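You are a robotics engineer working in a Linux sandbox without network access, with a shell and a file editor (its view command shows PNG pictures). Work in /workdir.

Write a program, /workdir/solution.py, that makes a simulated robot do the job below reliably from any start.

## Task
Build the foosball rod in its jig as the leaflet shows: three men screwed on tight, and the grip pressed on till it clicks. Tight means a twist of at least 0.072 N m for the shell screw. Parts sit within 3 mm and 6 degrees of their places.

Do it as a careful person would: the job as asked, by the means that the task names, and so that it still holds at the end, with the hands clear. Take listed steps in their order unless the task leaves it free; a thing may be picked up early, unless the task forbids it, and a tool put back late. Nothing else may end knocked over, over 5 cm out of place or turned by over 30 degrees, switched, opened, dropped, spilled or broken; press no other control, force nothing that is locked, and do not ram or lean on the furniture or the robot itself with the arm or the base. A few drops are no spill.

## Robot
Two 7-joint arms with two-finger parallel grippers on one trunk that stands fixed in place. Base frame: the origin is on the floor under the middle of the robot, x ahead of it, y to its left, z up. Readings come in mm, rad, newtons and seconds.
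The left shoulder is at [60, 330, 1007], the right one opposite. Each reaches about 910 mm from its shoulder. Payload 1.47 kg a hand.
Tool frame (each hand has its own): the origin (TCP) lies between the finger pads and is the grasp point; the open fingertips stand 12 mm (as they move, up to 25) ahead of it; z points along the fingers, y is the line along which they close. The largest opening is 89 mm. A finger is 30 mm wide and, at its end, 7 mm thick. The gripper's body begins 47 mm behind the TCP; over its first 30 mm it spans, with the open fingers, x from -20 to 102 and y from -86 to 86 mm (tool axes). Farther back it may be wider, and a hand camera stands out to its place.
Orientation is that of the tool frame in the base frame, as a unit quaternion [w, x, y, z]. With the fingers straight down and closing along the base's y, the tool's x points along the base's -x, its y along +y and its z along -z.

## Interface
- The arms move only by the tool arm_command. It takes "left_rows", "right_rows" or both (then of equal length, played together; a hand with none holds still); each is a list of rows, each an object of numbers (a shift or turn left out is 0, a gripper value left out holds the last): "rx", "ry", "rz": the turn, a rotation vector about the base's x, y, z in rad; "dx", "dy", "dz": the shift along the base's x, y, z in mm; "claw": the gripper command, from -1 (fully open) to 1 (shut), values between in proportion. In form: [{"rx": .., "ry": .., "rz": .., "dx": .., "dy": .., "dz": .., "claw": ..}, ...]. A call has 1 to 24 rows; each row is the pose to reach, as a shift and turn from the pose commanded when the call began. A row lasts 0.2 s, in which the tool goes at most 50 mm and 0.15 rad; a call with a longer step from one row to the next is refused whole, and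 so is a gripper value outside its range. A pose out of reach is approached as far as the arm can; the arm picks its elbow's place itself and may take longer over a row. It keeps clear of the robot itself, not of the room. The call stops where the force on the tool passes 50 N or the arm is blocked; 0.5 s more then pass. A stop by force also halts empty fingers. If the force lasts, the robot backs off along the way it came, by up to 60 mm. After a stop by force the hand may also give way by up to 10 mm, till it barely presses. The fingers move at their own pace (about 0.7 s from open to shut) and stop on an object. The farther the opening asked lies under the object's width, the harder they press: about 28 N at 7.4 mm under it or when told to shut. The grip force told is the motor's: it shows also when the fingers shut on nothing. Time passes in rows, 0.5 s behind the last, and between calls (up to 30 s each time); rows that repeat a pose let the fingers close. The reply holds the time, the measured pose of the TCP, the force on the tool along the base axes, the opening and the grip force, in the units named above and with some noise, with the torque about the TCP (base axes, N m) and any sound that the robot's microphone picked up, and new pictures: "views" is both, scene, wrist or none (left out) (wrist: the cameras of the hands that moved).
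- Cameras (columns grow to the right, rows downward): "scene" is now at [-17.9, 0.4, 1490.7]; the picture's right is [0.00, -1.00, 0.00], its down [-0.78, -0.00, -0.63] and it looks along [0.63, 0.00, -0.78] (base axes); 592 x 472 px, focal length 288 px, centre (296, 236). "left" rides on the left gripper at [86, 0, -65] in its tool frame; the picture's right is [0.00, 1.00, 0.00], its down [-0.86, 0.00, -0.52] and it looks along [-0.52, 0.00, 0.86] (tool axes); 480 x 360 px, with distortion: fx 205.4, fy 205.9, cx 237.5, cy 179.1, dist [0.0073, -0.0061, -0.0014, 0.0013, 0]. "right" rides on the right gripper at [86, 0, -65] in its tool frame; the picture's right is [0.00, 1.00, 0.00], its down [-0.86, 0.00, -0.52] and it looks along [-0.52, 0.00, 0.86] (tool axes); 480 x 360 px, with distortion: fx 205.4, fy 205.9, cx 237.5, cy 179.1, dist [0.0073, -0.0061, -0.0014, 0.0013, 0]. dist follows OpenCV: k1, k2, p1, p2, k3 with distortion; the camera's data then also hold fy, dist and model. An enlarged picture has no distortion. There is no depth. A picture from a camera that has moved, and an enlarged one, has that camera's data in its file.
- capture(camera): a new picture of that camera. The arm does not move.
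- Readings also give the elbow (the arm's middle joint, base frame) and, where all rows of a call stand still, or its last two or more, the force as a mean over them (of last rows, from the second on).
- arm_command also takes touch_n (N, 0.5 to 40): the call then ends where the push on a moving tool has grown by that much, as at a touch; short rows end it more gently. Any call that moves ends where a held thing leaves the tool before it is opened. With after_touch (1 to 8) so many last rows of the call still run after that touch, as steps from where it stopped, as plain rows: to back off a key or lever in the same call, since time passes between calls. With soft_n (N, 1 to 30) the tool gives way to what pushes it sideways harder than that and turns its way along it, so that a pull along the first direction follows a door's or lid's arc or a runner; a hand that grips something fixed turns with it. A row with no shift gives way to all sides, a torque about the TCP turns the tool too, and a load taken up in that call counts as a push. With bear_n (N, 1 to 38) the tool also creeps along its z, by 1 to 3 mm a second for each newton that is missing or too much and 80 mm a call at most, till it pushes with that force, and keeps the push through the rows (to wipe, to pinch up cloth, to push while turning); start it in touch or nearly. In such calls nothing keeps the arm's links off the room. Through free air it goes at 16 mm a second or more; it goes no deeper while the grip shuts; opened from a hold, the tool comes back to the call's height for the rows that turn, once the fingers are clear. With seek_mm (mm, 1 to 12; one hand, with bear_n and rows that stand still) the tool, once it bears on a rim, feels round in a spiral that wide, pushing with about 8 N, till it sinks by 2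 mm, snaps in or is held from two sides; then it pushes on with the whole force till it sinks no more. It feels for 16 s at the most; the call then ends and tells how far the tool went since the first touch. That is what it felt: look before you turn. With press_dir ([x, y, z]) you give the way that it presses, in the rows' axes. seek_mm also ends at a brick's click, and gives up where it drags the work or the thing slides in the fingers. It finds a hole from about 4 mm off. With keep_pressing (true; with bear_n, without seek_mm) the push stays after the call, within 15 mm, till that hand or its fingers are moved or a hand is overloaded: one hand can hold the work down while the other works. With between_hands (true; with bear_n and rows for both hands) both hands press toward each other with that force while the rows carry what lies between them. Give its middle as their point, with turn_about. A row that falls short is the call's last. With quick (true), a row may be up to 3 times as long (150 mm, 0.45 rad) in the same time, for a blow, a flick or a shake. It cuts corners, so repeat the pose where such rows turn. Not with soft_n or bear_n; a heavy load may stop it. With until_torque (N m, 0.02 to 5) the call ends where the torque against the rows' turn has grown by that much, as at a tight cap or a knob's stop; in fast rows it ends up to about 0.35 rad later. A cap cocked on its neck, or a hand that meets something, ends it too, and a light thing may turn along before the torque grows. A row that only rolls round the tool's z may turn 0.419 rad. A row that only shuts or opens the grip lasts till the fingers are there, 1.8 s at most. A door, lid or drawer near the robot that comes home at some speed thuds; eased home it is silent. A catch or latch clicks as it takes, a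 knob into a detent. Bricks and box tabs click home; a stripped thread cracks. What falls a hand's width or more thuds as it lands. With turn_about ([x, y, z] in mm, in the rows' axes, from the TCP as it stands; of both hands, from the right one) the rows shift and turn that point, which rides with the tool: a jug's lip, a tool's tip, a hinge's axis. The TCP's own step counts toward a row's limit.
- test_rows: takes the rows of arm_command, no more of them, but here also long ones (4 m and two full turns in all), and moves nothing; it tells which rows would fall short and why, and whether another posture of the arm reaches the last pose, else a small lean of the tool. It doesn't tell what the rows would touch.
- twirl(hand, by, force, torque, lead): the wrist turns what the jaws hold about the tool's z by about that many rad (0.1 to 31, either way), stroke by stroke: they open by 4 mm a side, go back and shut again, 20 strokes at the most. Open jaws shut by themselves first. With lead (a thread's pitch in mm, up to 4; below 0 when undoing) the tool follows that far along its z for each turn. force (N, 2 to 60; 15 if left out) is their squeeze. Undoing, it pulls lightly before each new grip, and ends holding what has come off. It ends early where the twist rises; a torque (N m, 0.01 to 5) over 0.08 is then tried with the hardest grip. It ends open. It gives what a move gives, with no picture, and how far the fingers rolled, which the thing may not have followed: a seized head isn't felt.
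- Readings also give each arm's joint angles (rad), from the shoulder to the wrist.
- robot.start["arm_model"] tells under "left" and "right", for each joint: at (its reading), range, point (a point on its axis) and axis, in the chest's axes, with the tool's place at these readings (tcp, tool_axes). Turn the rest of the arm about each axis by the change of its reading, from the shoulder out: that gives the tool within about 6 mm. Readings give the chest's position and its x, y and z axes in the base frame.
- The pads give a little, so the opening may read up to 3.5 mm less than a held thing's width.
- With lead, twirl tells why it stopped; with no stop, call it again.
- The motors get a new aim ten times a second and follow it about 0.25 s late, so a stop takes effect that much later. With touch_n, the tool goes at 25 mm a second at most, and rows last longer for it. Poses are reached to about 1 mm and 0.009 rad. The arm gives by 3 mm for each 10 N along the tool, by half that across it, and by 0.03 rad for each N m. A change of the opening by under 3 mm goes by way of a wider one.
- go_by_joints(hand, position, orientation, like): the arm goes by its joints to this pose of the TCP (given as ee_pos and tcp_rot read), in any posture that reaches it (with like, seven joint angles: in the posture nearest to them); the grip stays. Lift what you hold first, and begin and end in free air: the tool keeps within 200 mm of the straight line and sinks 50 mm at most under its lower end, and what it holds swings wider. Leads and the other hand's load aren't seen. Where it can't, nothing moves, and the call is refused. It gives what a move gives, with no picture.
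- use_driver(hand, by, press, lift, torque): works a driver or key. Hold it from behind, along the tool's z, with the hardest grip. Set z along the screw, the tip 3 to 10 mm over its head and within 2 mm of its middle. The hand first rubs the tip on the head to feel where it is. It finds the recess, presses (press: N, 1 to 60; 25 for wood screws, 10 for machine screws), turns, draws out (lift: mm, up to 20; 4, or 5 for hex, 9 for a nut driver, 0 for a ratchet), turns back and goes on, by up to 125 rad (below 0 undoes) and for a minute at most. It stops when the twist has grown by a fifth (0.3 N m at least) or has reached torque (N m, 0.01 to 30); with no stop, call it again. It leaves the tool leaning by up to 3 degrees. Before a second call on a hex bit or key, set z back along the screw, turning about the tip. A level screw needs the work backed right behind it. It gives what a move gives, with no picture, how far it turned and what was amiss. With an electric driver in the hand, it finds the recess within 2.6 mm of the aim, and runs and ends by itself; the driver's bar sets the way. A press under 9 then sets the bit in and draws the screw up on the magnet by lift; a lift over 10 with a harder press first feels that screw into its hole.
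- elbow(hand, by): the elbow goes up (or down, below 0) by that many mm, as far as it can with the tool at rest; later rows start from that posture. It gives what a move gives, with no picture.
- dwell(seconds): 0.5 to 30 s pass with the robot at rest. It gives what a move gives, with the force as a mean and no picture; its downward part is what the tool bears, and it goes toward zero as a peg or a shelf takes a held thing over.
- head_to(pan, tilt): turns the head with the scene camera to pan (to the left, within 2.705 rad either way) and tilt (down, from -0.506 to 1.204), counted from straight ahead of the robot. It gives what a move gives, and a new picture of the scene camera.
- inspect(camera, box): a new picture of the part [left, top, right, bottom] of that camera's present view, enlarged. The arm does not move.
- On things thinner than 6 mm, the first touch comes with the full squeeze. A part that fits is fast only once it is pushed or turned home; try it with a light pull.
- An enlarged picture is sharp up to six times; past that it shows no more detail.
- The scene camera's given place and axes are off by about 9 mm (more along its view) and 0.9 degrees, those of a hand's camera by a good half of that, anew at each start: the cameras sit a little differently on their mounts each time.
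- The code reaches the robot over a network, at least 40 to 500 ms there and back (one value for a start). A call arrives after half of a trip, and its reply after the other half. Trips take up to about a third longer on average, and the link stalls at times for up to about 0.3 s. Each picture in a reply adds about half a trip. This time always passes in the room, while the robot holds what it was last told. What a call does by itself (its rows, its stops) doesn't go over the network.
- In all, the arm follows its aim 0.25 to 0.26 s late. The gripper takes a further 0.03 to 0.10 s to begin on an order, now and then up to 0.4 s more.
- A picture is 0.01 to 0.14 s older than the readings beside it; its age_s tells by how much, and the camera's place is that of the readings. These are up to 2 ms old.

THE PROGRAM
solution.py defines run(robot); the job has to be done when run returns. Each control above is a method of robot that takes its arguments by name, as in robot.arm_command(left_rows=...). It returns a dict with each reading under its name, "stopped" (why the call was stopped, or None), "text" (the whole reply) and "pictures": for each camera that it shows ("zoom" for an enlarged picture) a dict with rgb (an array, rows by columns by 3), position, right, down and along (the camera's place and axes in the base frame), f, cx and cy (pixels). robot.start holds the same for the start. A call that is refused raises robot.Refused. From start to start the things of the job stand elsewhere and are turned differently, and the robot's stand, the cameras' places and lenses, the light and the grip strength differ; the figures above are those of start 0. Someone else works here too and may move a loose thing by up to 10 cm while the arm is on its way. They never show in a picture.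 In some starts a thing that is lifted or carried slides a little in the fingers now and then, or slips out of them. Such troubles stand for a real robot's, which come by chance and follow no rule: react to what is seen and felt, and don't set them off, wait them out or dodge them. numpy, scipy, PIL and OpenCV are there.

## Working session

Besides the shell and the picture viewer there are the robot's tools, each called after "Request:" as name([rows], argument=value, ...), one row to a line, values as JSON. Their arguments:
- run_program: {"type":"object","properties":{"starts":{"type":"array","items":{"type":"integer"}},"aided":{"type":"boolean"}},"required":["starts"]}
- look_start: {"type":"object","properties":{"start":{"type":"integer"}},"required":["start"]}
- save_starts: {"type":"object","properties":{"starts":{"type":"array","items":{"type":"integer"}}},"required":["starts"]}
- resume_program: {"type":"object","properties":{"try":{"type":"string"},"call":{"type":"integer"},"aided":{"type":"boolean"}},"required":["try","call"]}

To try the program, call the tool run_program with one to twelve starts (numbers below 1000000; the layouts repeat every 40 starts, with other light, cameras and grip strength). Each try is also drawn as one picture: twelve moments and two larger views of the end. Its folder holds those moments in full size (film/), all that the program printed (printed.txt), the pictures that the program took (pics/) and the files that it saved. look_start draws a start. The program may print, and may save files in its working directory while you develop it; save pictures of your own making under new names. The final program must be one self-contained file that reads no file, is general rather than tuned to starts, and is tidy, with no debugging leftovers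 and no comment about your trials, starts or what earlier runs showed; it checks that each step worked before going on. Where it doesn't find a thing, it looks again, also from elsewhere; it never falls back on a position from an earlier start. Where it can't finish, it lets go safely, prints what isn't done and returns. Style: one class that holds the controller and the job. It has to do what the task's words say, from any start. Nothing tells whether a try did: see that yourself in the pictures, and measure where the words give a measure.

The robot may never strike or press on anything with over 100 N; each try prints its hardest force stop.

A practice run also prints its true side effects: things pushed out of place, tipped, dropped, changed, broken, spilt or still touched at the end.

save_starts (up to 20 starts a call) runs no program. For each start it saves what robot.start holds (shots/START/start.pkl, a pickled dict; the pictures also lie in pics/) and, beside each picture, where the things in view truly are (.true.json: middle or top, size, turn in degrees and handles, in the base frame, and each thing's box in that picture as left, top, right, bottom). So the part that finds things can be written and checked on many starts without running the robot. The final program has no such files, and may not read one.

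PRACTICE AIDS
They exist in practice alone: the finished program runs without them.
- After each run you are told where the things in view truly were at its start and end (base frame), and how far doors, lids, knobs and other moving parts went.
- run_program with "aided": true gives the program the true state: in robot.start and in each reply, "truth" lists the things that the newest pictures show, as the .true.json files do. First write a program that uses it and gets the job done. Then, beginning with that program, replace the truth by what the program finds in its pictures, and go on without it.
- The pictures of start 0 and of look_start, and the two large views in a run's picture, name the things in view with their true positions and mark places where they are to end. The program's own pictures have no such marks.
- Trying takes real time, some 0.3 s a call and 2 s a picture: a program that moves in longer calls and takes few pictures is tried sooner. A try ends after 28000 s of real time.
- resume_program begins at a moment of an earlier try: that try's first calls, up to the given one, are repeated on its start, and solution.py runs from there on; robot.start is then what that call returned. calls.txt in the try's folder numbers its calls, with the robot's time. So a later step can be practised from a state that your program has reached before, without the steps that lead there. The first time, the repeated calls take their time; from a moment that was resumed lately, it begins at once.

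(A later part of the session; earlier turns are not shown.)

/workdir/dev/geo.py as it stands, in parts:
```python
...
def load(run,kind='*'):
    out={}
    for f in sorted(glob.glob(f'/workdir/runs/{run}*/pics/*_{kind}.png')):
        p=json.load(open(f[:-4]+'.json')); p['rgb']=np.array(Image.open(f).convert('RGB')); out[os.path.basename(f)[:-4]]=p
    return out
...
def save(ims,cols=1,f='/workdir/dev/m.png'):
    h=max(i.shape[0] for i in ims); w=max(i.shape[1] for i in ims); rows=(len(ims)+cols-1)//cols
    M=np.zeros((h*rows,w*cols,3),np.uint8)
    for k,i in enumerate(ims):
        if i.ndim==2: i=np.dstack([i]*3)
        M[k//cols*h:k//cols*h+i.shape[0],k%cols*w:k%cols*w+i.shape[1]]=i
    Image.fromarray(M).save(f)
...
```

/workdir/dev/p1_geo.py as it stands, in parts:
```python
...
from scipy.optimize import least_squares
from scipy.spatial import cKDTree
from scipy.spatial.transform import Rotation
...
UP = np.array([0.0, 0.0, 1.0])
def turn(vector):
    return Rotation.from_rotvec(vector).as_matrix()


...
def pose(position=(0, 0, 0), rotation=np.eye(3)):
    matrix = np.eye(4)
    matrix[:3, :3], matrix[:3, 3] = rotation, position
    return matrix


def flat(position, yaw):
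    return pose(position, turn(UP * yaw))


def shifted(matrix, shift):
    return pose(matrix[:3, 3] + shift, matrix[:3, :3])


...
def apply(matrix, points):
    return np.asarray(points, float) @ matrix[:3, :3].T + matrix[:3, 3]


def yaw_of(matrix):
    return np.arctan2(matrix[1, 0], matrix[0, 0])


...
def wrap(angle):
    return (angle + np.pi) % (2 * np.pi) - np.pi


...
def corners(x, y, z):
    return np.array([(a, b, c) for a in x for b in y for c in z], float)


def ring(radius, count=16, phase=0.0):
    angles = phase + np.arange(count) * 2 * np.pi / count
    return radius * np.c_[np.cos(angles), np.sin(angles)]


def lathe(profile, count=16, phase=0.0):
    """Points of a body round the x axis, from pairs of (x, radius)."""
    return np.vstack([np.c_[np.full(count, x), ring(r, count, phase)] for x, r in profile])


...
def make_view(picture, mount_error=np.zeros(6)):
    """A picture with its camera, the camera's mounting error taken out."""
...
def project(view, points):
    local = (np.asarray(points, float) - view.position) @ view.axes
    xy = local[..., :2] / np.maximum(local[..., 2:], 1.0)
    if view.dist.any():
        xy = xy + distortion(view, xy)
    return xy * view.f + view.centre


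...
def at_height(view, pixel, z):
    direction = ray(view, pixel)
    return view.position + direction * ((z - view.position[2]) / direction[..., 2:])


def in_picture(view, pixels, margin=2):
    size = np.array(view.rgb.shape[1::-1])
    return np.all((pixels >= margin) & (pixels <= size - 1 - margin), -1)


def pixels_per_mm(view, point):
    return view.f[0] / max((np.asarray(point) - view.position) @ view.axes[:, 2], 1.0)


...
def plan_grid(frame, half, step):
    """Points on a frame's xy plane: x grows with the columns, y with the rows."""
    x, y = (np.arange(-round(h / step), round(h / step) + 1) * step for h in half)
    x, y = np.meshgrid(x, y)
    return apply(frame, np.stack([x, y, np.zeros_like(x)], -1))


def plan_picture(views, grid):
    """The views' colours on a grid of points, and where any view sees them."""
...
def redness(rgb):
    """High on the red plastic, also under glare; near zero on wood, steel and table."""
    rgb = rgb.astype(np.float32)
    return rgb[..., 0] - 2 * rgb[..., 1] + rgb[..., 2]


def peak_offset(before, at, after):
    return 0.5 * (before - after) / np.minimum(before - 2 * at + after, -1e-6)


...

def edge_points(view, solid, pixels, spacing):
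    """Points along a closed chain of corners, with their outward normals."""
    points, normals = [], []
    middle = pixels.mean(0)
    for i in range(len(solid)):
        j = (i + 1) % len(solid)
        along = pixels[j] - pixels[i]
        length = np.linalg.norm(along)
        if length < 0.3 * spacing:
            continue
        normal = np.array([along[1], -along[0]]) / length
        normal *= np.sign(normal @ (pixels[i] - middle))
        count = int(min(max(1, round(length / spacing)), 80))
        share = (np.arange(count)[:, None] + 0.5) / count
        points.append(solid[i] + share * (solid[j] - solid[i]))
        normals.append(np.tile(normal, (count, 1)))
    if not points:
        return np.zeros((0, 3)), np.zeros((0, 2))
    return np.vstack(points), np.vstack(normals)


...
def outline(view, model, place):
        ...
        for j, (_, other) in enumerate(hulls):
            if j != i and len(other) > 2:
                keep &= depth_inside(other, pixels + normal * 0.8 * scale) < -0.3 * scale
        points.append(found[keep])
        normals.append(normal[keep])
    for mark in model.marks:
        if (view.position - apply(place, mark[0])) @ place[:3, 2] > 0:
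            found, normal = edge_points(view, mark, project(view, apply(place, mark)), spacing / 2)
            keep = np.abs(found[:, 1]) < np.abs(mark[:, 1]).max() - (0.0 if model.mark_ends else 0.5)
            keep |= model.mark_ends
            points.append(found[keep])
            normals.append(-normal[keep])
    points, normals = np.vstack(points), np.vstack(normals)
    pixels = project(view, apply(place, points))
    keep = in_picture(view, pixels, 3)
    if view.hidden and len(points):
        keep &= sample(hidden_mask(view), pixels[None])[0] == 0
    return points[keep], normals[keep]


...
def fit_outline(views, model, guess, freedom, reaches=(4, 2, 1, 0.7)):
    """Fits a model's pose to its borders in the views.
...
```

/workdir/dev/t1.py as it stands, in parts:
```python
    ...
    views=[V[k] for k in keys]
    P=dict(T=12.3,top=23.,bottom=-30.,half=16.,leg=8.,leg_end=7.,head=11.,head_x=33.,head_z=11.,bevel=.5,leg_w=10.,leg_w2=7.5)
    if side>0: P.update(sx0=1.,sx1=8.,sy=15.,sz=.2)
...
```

View /workdir/dev/m.png

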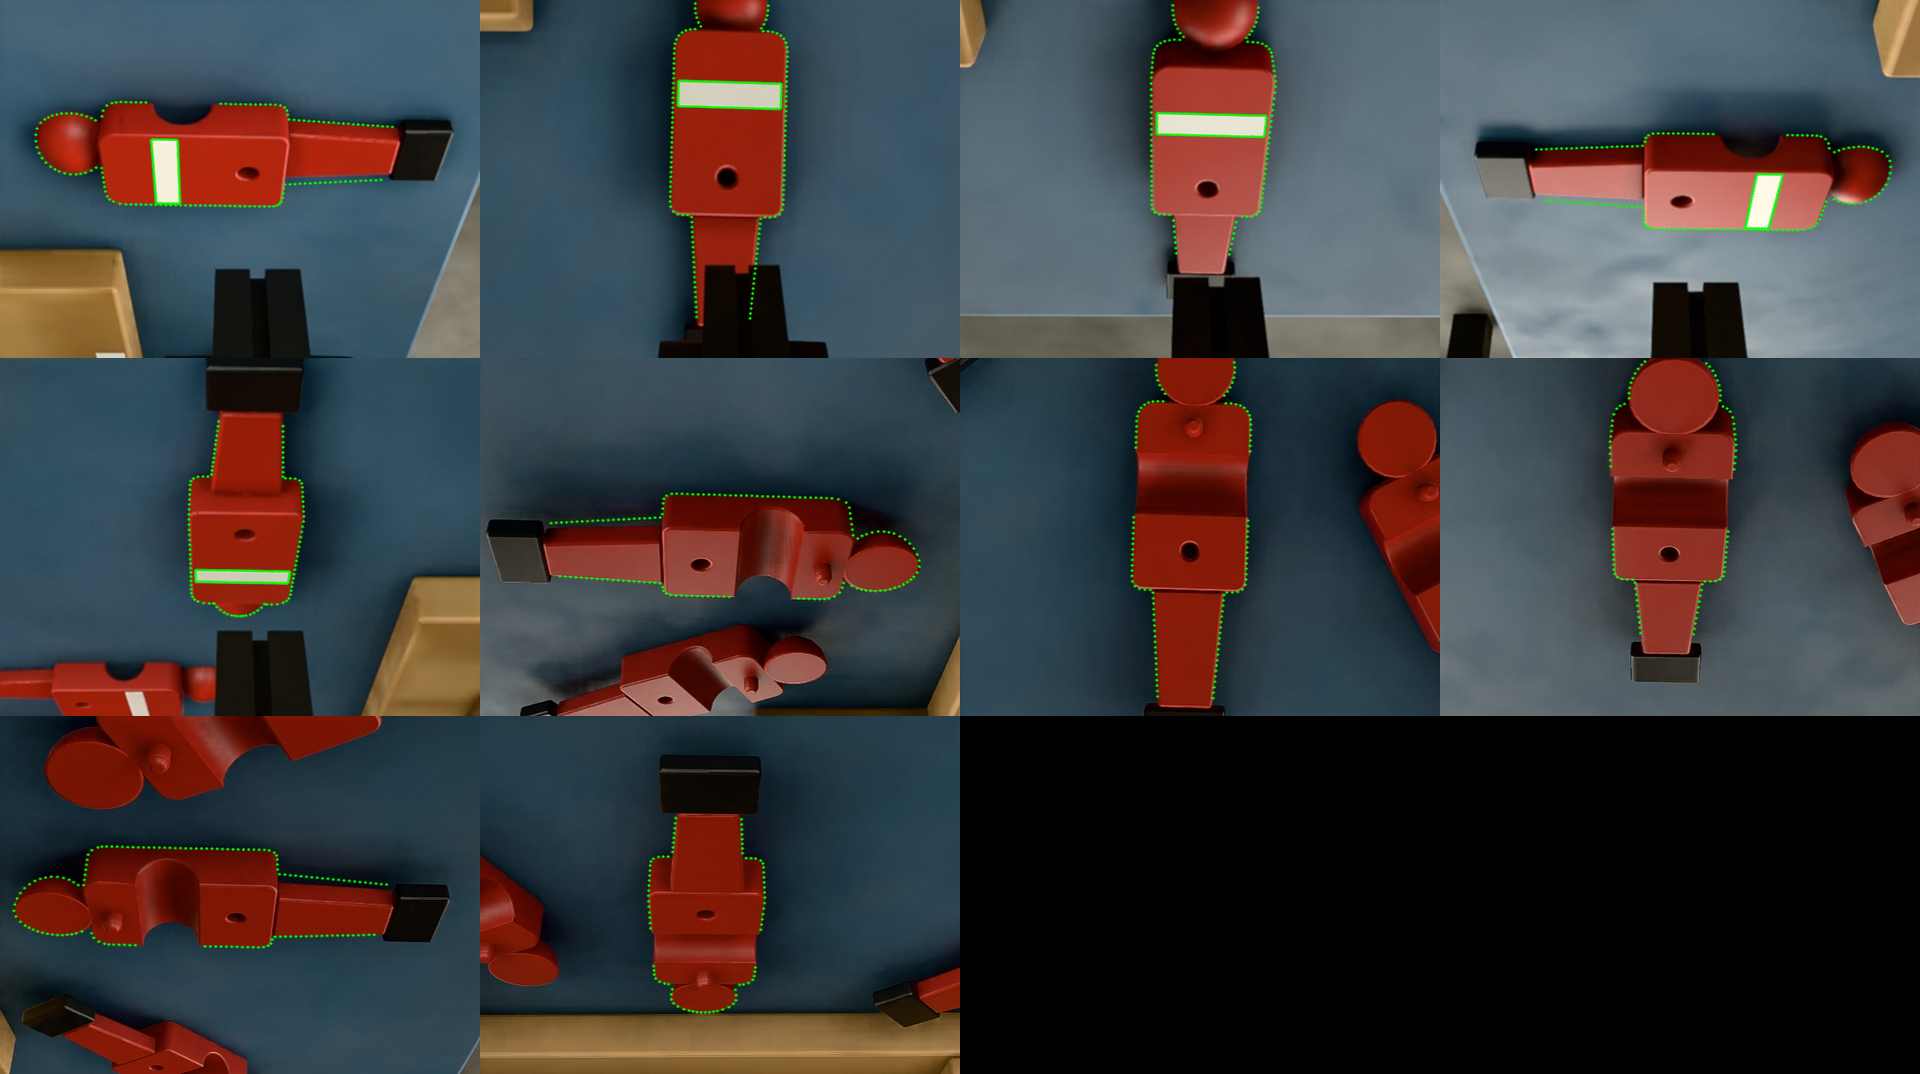

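```bash
cd /workdir/dev; sed -i 's/leg=8.,leg_end=7.,head=11.,head_x=33.,head_z=11./leg=5.,leg_end=5.,head=11.,head_x=32.5,head_z=10.5/' t1.py; python3 t1.py | sed -n '5p;10p'
cat > t2.py <<'E'
import pickle,sys
exec(open('p1_geo.py').read())
import geo
L=pickle.load(open('/workdir/runs/006_start26/log.pkl','rb'))
C=pickle.load(open('cal26.pkl','rb'))
def tip(w): return np.interp(w,[0,16,32,45,60,75,89],[24.6,25.3,24.8,23.7,21.3,17.5,12.4])
def boxes(w):
    t=tip(w); h=w/2
    return [corners((-15,15),(s*a,s*b),(t-z0,t-z1)) for s in (-1,1) for a,b,z0,z1 in ((h,h+7,0,24),(h,h+13,23,62))]
ims=[]
for p in L[-8:]:
    v=make_view(p,C['left']); T=pose(*p['pose']); w={89:88.7,32:31.8,9:10.1,0:0}[p['tag'][1]]
    im=np.clip((v.rgb/255.)**0.45*255,0,255).astype(np.uint8).copy()
    for b in boxes(w):
        px=project(v,apply(T,b)); cv2.polylines(im,[cv2.convexHull(px.astype(np.int32))],True,(0,255,0),1)
    ims.append(im)
geo.save(ims,4)
E
python3 t2.py
```

```text
{'T': 12.4, 'top': 23.0, 'bottom': -30.0, 'half': 16.1, 'leg': 5.4, 'leg_end': 5.5, 'head': 11.1, 'head_x': 32.5, 'head_z': 10.5, 'bevel': 0.4, 'leg_w': 10.2, 'leg_w2': 7.6, 'sx0': 0.9, 'sx1': 8.1, 'sy': 14.6, 'sz': 0.1} [ 422.87 -439.21  740.24] [  0.92   0.93 -28.89] 0.98 0.30117376162963977
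{'T': 12.6, 'top': 22.9, 'bottom': -30.0, 'half': 16.0, 'leg': 5.3, 'leg_end': 5.2, 'head': 11.1, 'head_x': 32.3, 'head_z': 10.4, 'bevel': 0.7, 'leg_w': 10.1, 'leg_w2': 7.6} [447.86 230.69 751.93] [  2.26  -3.66 -34.68] 0.99 0.2945067110393678
```

View /workdir/dev/m.png

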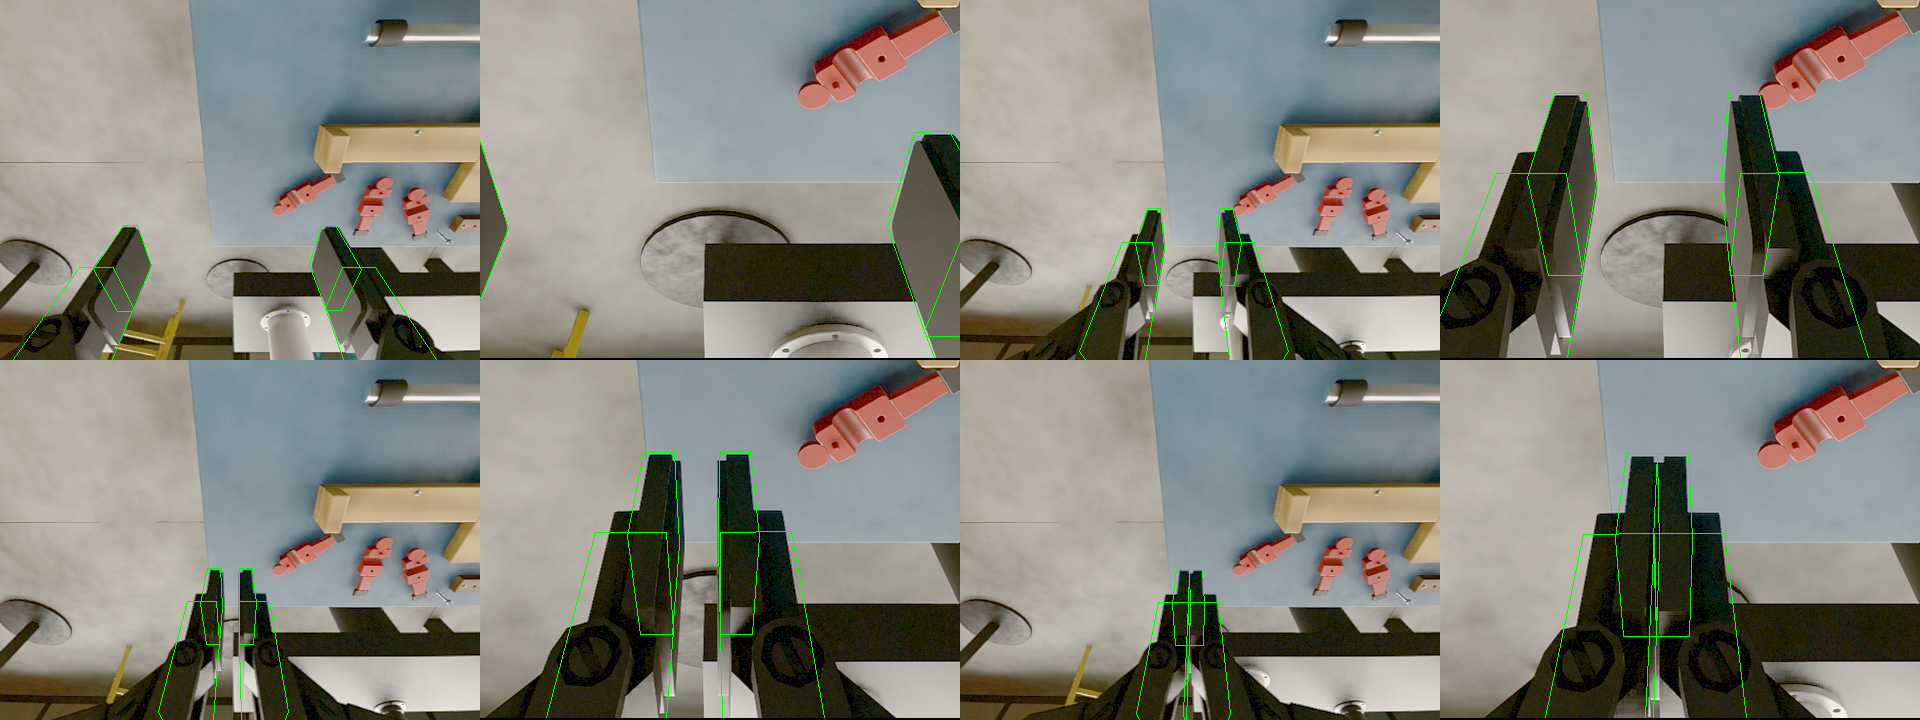

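```bash
cd /workdir/dev; python3 - <<'E'
s=open('p1_geo.py').read()
s=s.replace("""            keep = np.abs(found[:, 1]) < np.abs(mark[:, 1]).max() - (0.0 if model.mark_ends else 0.5)
            keep |= model.mark_ends
            points.append(found[keep])
            normals.append(-normal[keep])
""","""            points.append(found)
            normals.append(-normal)
""").replace("def edge_points(view, solid,","def edge_points(solid,").replace("edge_points(view, ","edge_points(")
open('p1_geo.py','w').write(s)
E
cat > p2_models.py <<'E'
# ------------------------------------------------------- the jig and its parts
# The jig's frame: the origin is on the plate under the rod's axis, at the
# middle nest; x points from the men's feet to their heads, y to the rod's stop.

PLATE_THICK = 18.0
NESTS = (-190.0, 0.0, 190.0)
LABELS = np.array([(-87.0, y, 0.0) for y in NESTS])
LABEL_SIZE = (11.0, 26.0)
STOP_FACE = 451.4
SHELL_THICK = 12.4
HOLE = np.array([-19.0, 0.0, SHELL_THICK])
ROD_LENGTH, ROD_RADIUS = 900.0, 8.0
ROD_ON_REST = np.array([121.0, 0.0, 2.0])
GRIP_LENGTH, GRIP_WIDTH = 110.0, 31.0
SCREW_LENGTH, HEAD_HEIGHT, HEAD_RADIUS, SHANK_RADIUS = 26.0, 4.0, 4.5, 2.5
TABLE = ((-213.0, 330.0), (-625.0, 625.0))
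PLATE = ((-94.0, 56.0), (-245.0, 245.0))
FIXTURES = [  # x range, y range, top
    (*PLATE, 0.0),
    ((-25, 25), (245, 470), 0.0),
    ((-25, 25), (451, 470), 30.0),
    ((106, 136), (-284, 284), -10.0),
    ((100, 142), (256, 284), 6.0),
    ((100, 142), (-284, -256), 6.0),
    ((-164, -132), (72, 198), -4.0),
] + [((-36, 28), (y + a, y + b), 3.5) for y in NESTS for a, b in ((-23.5, -16.5), (16.5, 23.5))]


def half_man(side):
    """The convex pieces of a shell: torso, head, legs and the black foot.

    The origin is on the rod's axis, x points to the head, z from back to front.
    """
    rim = []
    for inset, z in ((0.0, 0.0), (0.0, SHELL_THICK - 0.5), (0.5, SHELL_THICK)):
        for x, y, radius, quarter in ((18.0, 11.05, 5.0, 0), (-27.0, 13.05, 3.0, 1)):
            for angle in (quarter + np.linspace(0, 1, 4)) * np.pi / 2:
                a, b = x + (radius - inset) * np.cos(angle), y + (radius - inset) * np.sin(angle)
                rim += [(a, b, z), (a, -b, z)]
    head = np.vstack([np.c_[ring(11.1 * np.cos(a), 24) + (32.4, 0), np.full(24, 10.5 * np.sin(a))]
                      for a in np.linspace(0, 1.4, 7)])
    legs = np.vstack([corners([-30], (-10.1, 10.1), (0, 5.3)), corners([-62], (-7.6, 7.6), (0, 5.3))])
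    foot = corners((-77, -62), (-11, 11), (0, 6.5))
    return [part * (1, 1, side) for part in (np.array(rim), head, legs, foot)]


def make_model(parts, covers=(), marks=(), real=None, channel=redness, contrast=7.0, spacing=1.5):
    """parts give the outline, covers only hide it, marks are light patches on the upper face."""
    return Record(parts=list(parts), covers=list(covers), marks=list(marks), channel=channel,
                  contrast=contrast, spacing=spacing,
                  real=real or (lambda points: np.ones(len(points), bool)))


def off_groove(points):
    return (np.abs(points[:, 0]) > 9.5) | (np.abs(points[:, 2]) > 9.5)


def filled(points, step=3.0):
    """A cloud that covers the surface of a convex body."""
    hull = ConvexHull(points)
    cloud = []
    for a, b, c in points[hull.simplices]:
        count = int(max(np.linalg.norm(b - a), np.linalg.norm(c - a), np.linalg.norm(c - b)) / step) + 1
        i, j = np.nonzero(np.add.outer(np.arange(count + 1), np.arange(count + 1)) <= count)
        cloud.append(a + np.outer(i / count, b - a) + np.outer(j / count, c - a))
    cloud = np.vstack(cloud)
    return cloud[np.unique(np.round(cloud / step * 1.5), axis=0, return_index=True)[1]]


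FRONT, BACK = half_man(1), half_man(-1)
STRIPE = np.array([(x, y, SHELL_THICK + 0.1) for x, y in ((0.9, -14.6), (8.1, -14.6), (8.1, 14.6), (0.9, 14.6))])
PEG = np.vstack([np.c_[ring(2.5, 8) + (16, 0), np.full(8, z)] for z in (0, 6)])
OCTAGON = GRIP_WIDTH / 2 / np.cos(np.pi / 8)
GRIP = lathe([(-55, OCTAGON - 2), (-53, OCTAGON), (53, OCTAGON), (55, OCTAGON - 2)], 8, np.pi / 8)
SCREW_HEAD = lathe([(22, HEAD_RADIUS), (24.7, HEAD_RADIUS), (26, 3.4)])
SCREW_SHANK = lathe([(0, 2.0), (0.6, SHANK_RADIUS), (22, SHANK_RADIUS)])
ROD = lathe([(-450, ROD_RADIUS), (450, ROD_RADIUS)], 12)
BUMPER = lathe([(415, 11.5), (440, 11.5)], 24)
BODIES = {"back": BACK + [PEG], "front": FRONT, "grip": [GRIP], "screw": [SCREW_HEAD, SCREW_SHANK],
          "rod": [ROD, BUMPER]}
CLOUDS = {kind: np.vstack([filled(part, 6.0 if kind == "rod" else 3.0) for part in parts])
          for kind, parts in BODIES.items()}
MODELS = {
    "back": make_model(BACK[:3], [BACK[3], PEG], real=off_groove),
    "front": make_model(FRONT[:3], [FRONT[3]], [STRIPE], real=off_groove),
    "grip": make_model([GRIP]),
}
RESTING_HEIGHT = {"back": SHELL_THICK, "front": 0.0, "grip": GRIP_WIDTH / 2}
GRIPPED_WIDTH = {"back": 32.0, "front": 32.0, "grip": GRIP_WIDTH, "screw": 2 * HEAD_RADIUS,
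                 "rod": 2 * ROD_RADIUS}

# ------------------------------------------------------------------- the robot

HANDS = ("left", "right")
SIDE = {"left": 1.0, "right": -1.0}
FULL_OPENING = 89.0
CAMERA_IN_TOOL = np.array([86.0, 0.0, -65.0])
WRIST_BACK, WRIST_ASIDE, ARM_REACH = 247.0, 76.0, 637.0


def finger_reach(opening):
    """How far the fingertips stand ahead of the TCP."""
    return np.interp(opening, [0, 16, 32, 45, 60, 75, 89], [24.6, 25.3, 24.8, 23.7, 21.3, 17.5, 12.4])


def finger_boxes(opening):
    """Low and high corners of the boxes that hold the fingers, in the tool's frame."""
    tip, inner = finger_reach(opening), opening / 2
    boxes = []
    for width, thick, start, end in ((15, 7, 0, 38), (9, 13, 8, 38), (12, 24, 34, 75)):
        for side in (-1, 1):
            y = sorted((side * inner, side * (inner + thick)))
            boxes.append(((-width, y[0], tip - end), (width, y[1], tip - start)))
    return np.array(boxes, float)


def hand_boxes(opening):
    body = [((-22, -60, -80), (22, 60, -40)), ((-45, -45, -260), (45, 45, -75)),
            ((20, -45, -110), (110, 45, -47))]
    return np.concatenate([finger_boxes(opening), body])


def box_corners(box):
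    return corners(*np.transpose(box))


def box_clearance(boxes, points):
    """The least distance from the points to the boxes; below 0 where one is inside."""
    if not len(points):
        return 99.0
    beyond = np.maximum(boxes[:, None, 0] - points, points - boxes[:, None, 1])
    return float((np.linalg.norm(np.maximum(beyond, 0), axis=2) + np.minimum(beyond.max(2), 0)).min())


# ---------------------------------------------------------------- recognition

def find_label(view, frame, window, step):
    """The pixel at the middle of the FOOT label that lies near the frame's origin, or None."""
    half = np.array(LABEL_SIZE) / 2
    grid = plan_grid(frame, half + window + 3, step)
    colours, seen = plan_picture([view], grid)
    white = colours.min(2)
    size, rim = np.round(2 * half[::-1] / step).astype(int), int(round(1.5 / step))
    pattern = np.zeros(size + 2 * rim, np.float32)
    pattern[rim:-rim, rim:-rim] = 1
    pattern[3 * rim:-3 * rim, 2 * rim:-2 * rim] = 0.6
    _, score, _, (column, row) = cv2.minMaxLoc(cv2.matchTemplate(white, pattern, cv2.TM_CCOEFF_NORMED))
    if score < 0.55 or not seen[row:row + pattern.shape[0], column:column + pattern.shape[1]].all():
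        return None
    column, row = column + rim, row + rim

    def middle(profile, start, length):
        slope = np.gradient(cv2.GaussianBlur(profile[None], (0, 0), 1.0)[0])
        ends = []
        for guess, rise in ((start, slope), (start + length, -slope)):
            low = max(guess - rim + 1, 1)
            k = low + int(np.argmax(rise[low:min(guess + rim - 1, len(rise) - 1)]))
            ends.append(k + np.clip(peak_offset(*rise[k - 1:k + 2]), -1, 1))
        return np.mean(ends), abs(ends[1] - ends[0] - length) * step

    blank = np.r_[row + rim // 2:row + 2 * rim, row + size[0] - 2 * rim:row + size[0] - rim // 2]
    x, x_error = middle(white[blank].mean(0), column, size[1])
    y, y_error = middle(white[:, column + rim:column + size[1] - rim].mean(1), row, size[0])
    if max(x_error, y_error) > 1.0 + 1.5 / pixels_per_mm(view, frame[:3, 3]):
        return None
    return project(view, grid[0, 0] + frame[:3, :3] @ (x * step, y * step, 0))


def turned_patterns(pattern, count, span=2 * np.pi):
    """A square pattern turned about its middle, with each turn's angle."""
    middle = (pattern.shape[0] - 1) / 2
    for angle in (np.arange(count) - count // 2) * span / count:
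        matrix = cv2.getRotationMatrix2D((middle, middle), -np.degrees(angle), 1.0)
        yield angle, cv2.warpAffine(pattern, matrix, pattern.shape)


def best_matches(image, pattern, count, span=2 * np.pi):
    """For each pixel the best score of the turned pattern there, and that turn."""
    best, angles = np.full(image.shape, -np.inf, np.float32), np.zeros(image.shape)
    for angle, turned in turned_patterns(pattern, count, span):
        score = cv2.filter2D(image, -1, turned, borderType=cv2.BORDER_CONSTANT)
        angles[score > best] = angle
        best = np.maximum(best, score)
    return best, angles


def footprint(parts, radius, step, margin, holes=()):
    """A pattern that sums to 1 on the parts' plan and counts a margin round it against it."""
    size = int(radius / step)
    mask = np.zeros((2 * size + 1, 2 * size + 1), np.uint8)
    for value, bodies in ((1, parts), (0, holes)):
        for body in bodies:
            hull = cv2.convexHull(np.round((body[:, :2] / step + size) * 16).astype(np.int32))
            cv2.fillConvexPoly(mask, hull, value, shift=4)
    around = cv2.dilate(mask, np.ones((3, 3), np.uint8), iterations=round(margin / step)) - mask
    return (mask / mask.sum() - 0.5 * around / around.sum()).astype(np.float32)


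def find_jig(view, height):
    """A first pose of the jig, from its wooden outline in the scene picture."""
    step = 4.0
    grid = plan_grid(flat((650, 0, height), 0), (500, 900), step)
    colours, _ = plan_picture([view], grid)
    red, green, blue = np.moveaxis(colours, 2, 0)
    wood = ((green > 1.25 * blue) & (red > green) & (red < 1.7 * green) & (green > 50)).astype(np.float32)
    pattern = footprint([corners(x, y, [0]) for x, y, _ in FIXTURES[:2]], 500, step, 16)
    score, angles = best_matches(wood, pattern, 41, 1.2)
    best = np.unravel_index(np.argmax(score), score.shape)
    return flat(grid[best], angles[best]) if score[best] > 0.45 else None


def has_stripe(views, place):
    points = apply(place, corners((3, 4.5, 6), np.linspace(-10, 10, 6), [SHELL_THICK]))
    beside = apply(place, corners((-9, -6), np.linspace(-10, 10, 6), [SHELL_THICK]))
    stripe, seen = plan_picture(views, points[None])
    face, face_seen = plan_picture(views, beside[None])
    if not (seen.any() and face_seen.any()):
        return False
    return bool(np.median(stripe[seen][:, 1]) > 1.2 * np.median(face[face_seen][:, 1]) + 15
                and np.median(redness(stripe)[seen]) < 0.5 * np.median(redness(face)[face_seen]))


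def find_red_parts(views, frame, half, support):
    """The shells and grips that lie round a frame's origin; support gives the height under a point."""
    step = 2.0
    grid = plan_grid(shifted(frame, UP * 8), half, step)
    colours, _ = plan_picture(views, grid)
    red = np.clip((redness(colours) - 15) / 25, 0, 1) * (colours[..., 1] - colours[..., 2] < 0.22 * colours[..., 0])
    red = red.astype(np.float32)
    guesses = []
    for shape, parts in (("shell", BACK[:3]), ("grip", [GRIP])):
        score, angles = best_matches(red, footprint(parts, 76, step, 8), 36)
        peaks = (score > 0.5) & (score == cv2.dilate(score, np.ones((9, 9), np.uint8)))
        guesses += [(score[i], shape, grid[i], angles[i] + yaw_of(frame)) for i in zip(*np.nonzero(peaks))]
    found = []
    for _, shape, point, yaw in sorted(guesses, key=lambda guess: -guess[0])[:40]:
        body = apply(flat(point, yaw), (-5, 0, 0))
        if any(thing.share > 0.8 and thing.tree.query(body)[0] < 14 for thing in found):
            continue
        showing = [view for view in views if in_picture(view, project(view, point), -20)]
        for kind in ("grip",) if shape == "grip" else ("back", "front"):
            z = support(point) + RESTING_HEIGHT[kind]
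            middle = z + (SHELL_THICK / 2 - RESTING_HEIGHT[kind]) * (shape == "shell")
            start = at_height(showing[0], project(showing[0], point), middle) if showing else point
            place, share = fit_outline(showing, MODELS[kind], flat((*start[:2], z), yaw),
                                       (10, 10, 0.1, 0.001, 0.001, 0.2), (7, 4, 2, 1))
            if share > 0.5 and (kind == "grip" or has_stripe(showing, flat(
                    (*place[:2, 3], support(point)), yaw_of(place))) == (kind == "front")):
                found.append(Record(kind=kind, pose=place, share=share, tree=cKDTree(apply(place, CLOUDS[kind]))))
    things = []
    for thing in sorted(found, key=lambda thing: -thing.share):
        core = apply(thing.pose, [(x, 0, 0) for x in (-40, -20, 0, 20)])
        if all(np.sum(other.tree.query(core)[0] < 16) < 2 for other in things):
            things.append(thing)
    return [Record(kind=thing.kind, pose=thing.pose, share=thing.share, done=False) for thing in things]


E
sed -i 's/from scipy.spatial import cKDTree/from scipy.spatial import ConvexHull, cKDTree/' p1_geo.py
cat > t3.py <<'E'
import pickle,sys,json,time
exec(open('p1_geo.py').read()); exec(open('p2_models.py').read())
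import geo
for i in range(0,30):
    s=pickle.load(open(f'/workdir/shots/{i}/start.pkl','rb'))
    T=json.load(open(f'/workdir/shots/{i}/pics/000_scene.true.json'))['things']
    v=make_view(s['pictures']['scene'])
    t=time.time(); j=find_jig(v,758)
    if j is None: print(i,'none'); continue
    th=find_red_parts([v],shifted(j,(50,0,-18)),(300,680),lambda p:740)
    out=[]
    for a in th:
        c=apply(a.pose,(-16.5*(a.kind!='grip'),0,0)); b=min(T,key=lambda t:np.hypot(*(np.array(t['centre'][:2])-c[:2])))
        ok=a.kind in b['name'] and (a.kind=='grip' or abs(wrap(yaw_of(a.pose)-np.radians(b['yaw']+90)))<0.2)
        out.append(f"{a.kind}{a.share:.2f}"+('' if ok else '!!'+b['name']))
    rod=[t['centre'] for t in T if 'spare' in t['name']]
    print(i,j[:2,3],round(np.degrees(yaw_of(j)),1),rod,len([t for t in T if 'man' in t['name'] or 'grip' in t['name']]),len(out),*out,'%.1fs'%(time.time()-t))
E
python3 t3.py
```

```text
0 [ 694. -116.] -1.7 [[814.0, -130.0, 760.0]] 7 7 back0.94 back0.91 back0.87 grip0.83 back0.61!!foosball man front shell back0.57!!foosball man front shell back0.53!!foosball man front shell 0.9s
1 [ 646. -136.] 0.0 [[814.0, -130.0, 760.0]] 7 6 back0.95 back0.92 back0.92 front0.66 back0.63!!foosball man front shell front0.60 0.8s
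2 [ 630. -112.] -1.7 [[764.0, -130.0, 760.0]] 7 6 back0.97 back0.97 back0.94 grip0.87 front0.78 front0.76 0.9s
3 [534.  56.] 0.0 [[664.0, 70.0, 760.0]] 7 7 grip0.93 back0.78 back0.76 back0.74 front0.72 front0.67 front0.67 1.0s
4 [566. -20.] 0.0 [[714.0, -30.0, 760.0]] 7 7 back0.91 back0.86 grip0.86 back0.84 back0.81!!foosball man front shell front0.72 back0.61!!foosball man front shell 0.8s
5 [582.  20.] -1.7 [[714.0, 20.0, 760.0]] 7 7 back0.94 grip0.88 back0.84 back0.79 front0.65 front0.60 back0.51!!foosball man front shell 0.9s
6 [642. -28.] 0.0 [[764.0, -30.0, 760.0]] 7 6 back0.96 grip0.94 back0.93!!foosball man front shell back0.91 back0.88 front0.60 0.8s
7 [670.  12.] -1.7 [[814.0, 20.0, 760.0]] 7 7 back0.96 back0.86 grip0.81 back0.71!!foosball man front shell front0.68 front0.67 back0.59 0.9s
8 [642. -92.] -1.7 [[764.0, -80.0, 760.0]] 7 7 back0.94 back0.93 back0.93 grip0.91 front0.81 front0.68 back0.65!!foosball man front shell 0.8s
9 [582. -92.] 0.0 [[714.0, -80.0, 760.0]] 7 7 back0.97 back0.91 back0.84 grip0.83 back0.70!!foosball man front shell back0.68!!foosball man front shell back0.64!!foosball man front shell 0.8s
10 [626. -76.] 0.0 [[764.0, -80.0, 760.0]] 7 7 back0.94 back0.94 back0.92 grip0.89 front0.67 front0.61 back0.54!!foosball man front shell 0.9s
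11 [650.  16.] 0.0 [[814.0, 20.0, 760.0]] 7 7 back0.97 back0.86 back0.83!!foosball man front shell grip0.82 back0.81 front0.79 back0.71!!foosball man front shell 0.9s
12 [574. -36.] 0.0 [[714.0, -30.0, 760.0]] 7 7 back0.96 back0.95 back0.95 grip0.87 front0.71 front0.68 front0.67 0.9s
13 [534. -36.] 0.0 [[664.0, -30.0, 760.0]] 7 7 back1.00 back0.93 grip0.93 back0.87 front0.76 front0.75 front0.59 0.8s
14 [698.  12.] 0.0 [[814.0, 20.0, 760.0]] 7 7 grip0.97 back0.88 back0.83 back0.74 back0.71!!foosball man front shell back0.69!!foosball man front shell front0.60 0.9s
15 [682. -88.] 0.0 [[814.0, -80.0, 760.0]] 7 7 grip0.81 back0.72 front0.68 back0.68 front0.66 back0.62 front0.61 0.9s
16 [582. -52.] 0.0 [[714.0, -80.0, 760.0]] 7 7 back0.93 back0.87 back0.83 grip0.83 front0.69 front0.62 front0.58 0.8s
17 [574.  20.] 0.0 [[714.0, 20.0, 760.0]] 7 7 grip0.90 back0.88 back0.71 back0.68!!foosball man front shell back0.63 back0.60!!foosball man front shell front0.57 0.8s
18 [682.  24.] -1.7 [[814.0, 20.0, 760.0]] 7 7 back0.93!!foosball man front shell back0.85!!rod grip back0.83 back0.83 back0.72!!foosball man front shell back0.71 front0.52 0.8s
19 [678.   8.] 0.0 [[814.0, 20.0, 760.0]] 7 7 back0.94 back0.79 back0.72 front0.68 front0.63 grip0.61 front0.61 0.9s
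20 [590. -24.] 0.0 [[714.0, -30.0, 760.0]] 7 7 back0.97 back0.95 back0.90 grip0.88 front0.69 front0.68 back0.55!!foosball man front shell 0.8s
21 [ 634. -124.] 0.0 [[764.0, -130.0, 760.0]] 7 6 back1.00 back0.98 back0.97 front0.74 back0.73!!foosball man front shell front0.65 0.8s
22 [ 550. -140.] 0.0 [[664.0, -130.0, 760.0]] 7 7 grip0.96 back0.89 back0.86 back0.81 front0.70 front0.67 back0.64!!foosball man front shell 0.9s
23 [606. -92.] 0.0 [[764.0, -80.0, 760.0]] 7 7 grip1.00 back0.95 back0.94 back0.78 front0.69 front0.68 back0.56!!foosball man front shell 0.8s
24 [642. -32.] 0.0 [[764.0, -30.0, 760.0]] 7 7 back0.88 grip0.86 back0.82 back0.69 front0.61 back0.59!!foosball man front shell back0.59!!foosball man front shell 0.9s
25 [574.  88.] 0.0 [[714.0, 70.0, 760.0]] 7 7 grip0.84 back0.79 back0.74 front0.69 back0.68 back0.59!!foosball man front shell front0.56 0.9s
26 [ 558. -124.] 1.7 [[664.0, -130.0, 760.0]] 7 7 grip0.88 back0.78 back0.72 back0.70!!foosball man front shell back0.62!!foosball man back shell back0.54!!foosball man front shell back0.52!!foosball man front shell 0.8s
27 [658. -96.] 0.0 [[814.0, -80.0, 760.0]] 7 6 back0.83 back0.78 front0.78 back0.78 front0.67 front0.65 0.8s
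28 [542.  28.] 0.0 [[664.0, 20.0, 760.0]] 7 7 back0.80 back0.78 grip0.76 front0.75 back0.73 front0.64 front0.59 0.9s
29 [638.  64.] 0.0 [[764.0, 70.0, 760.0]] 7 7 grip0.90 back0.80!!foosball man front shell back0.74 back0.72 back0.72 front0.56 back0.54!!foosball man front shell 0.8s
```

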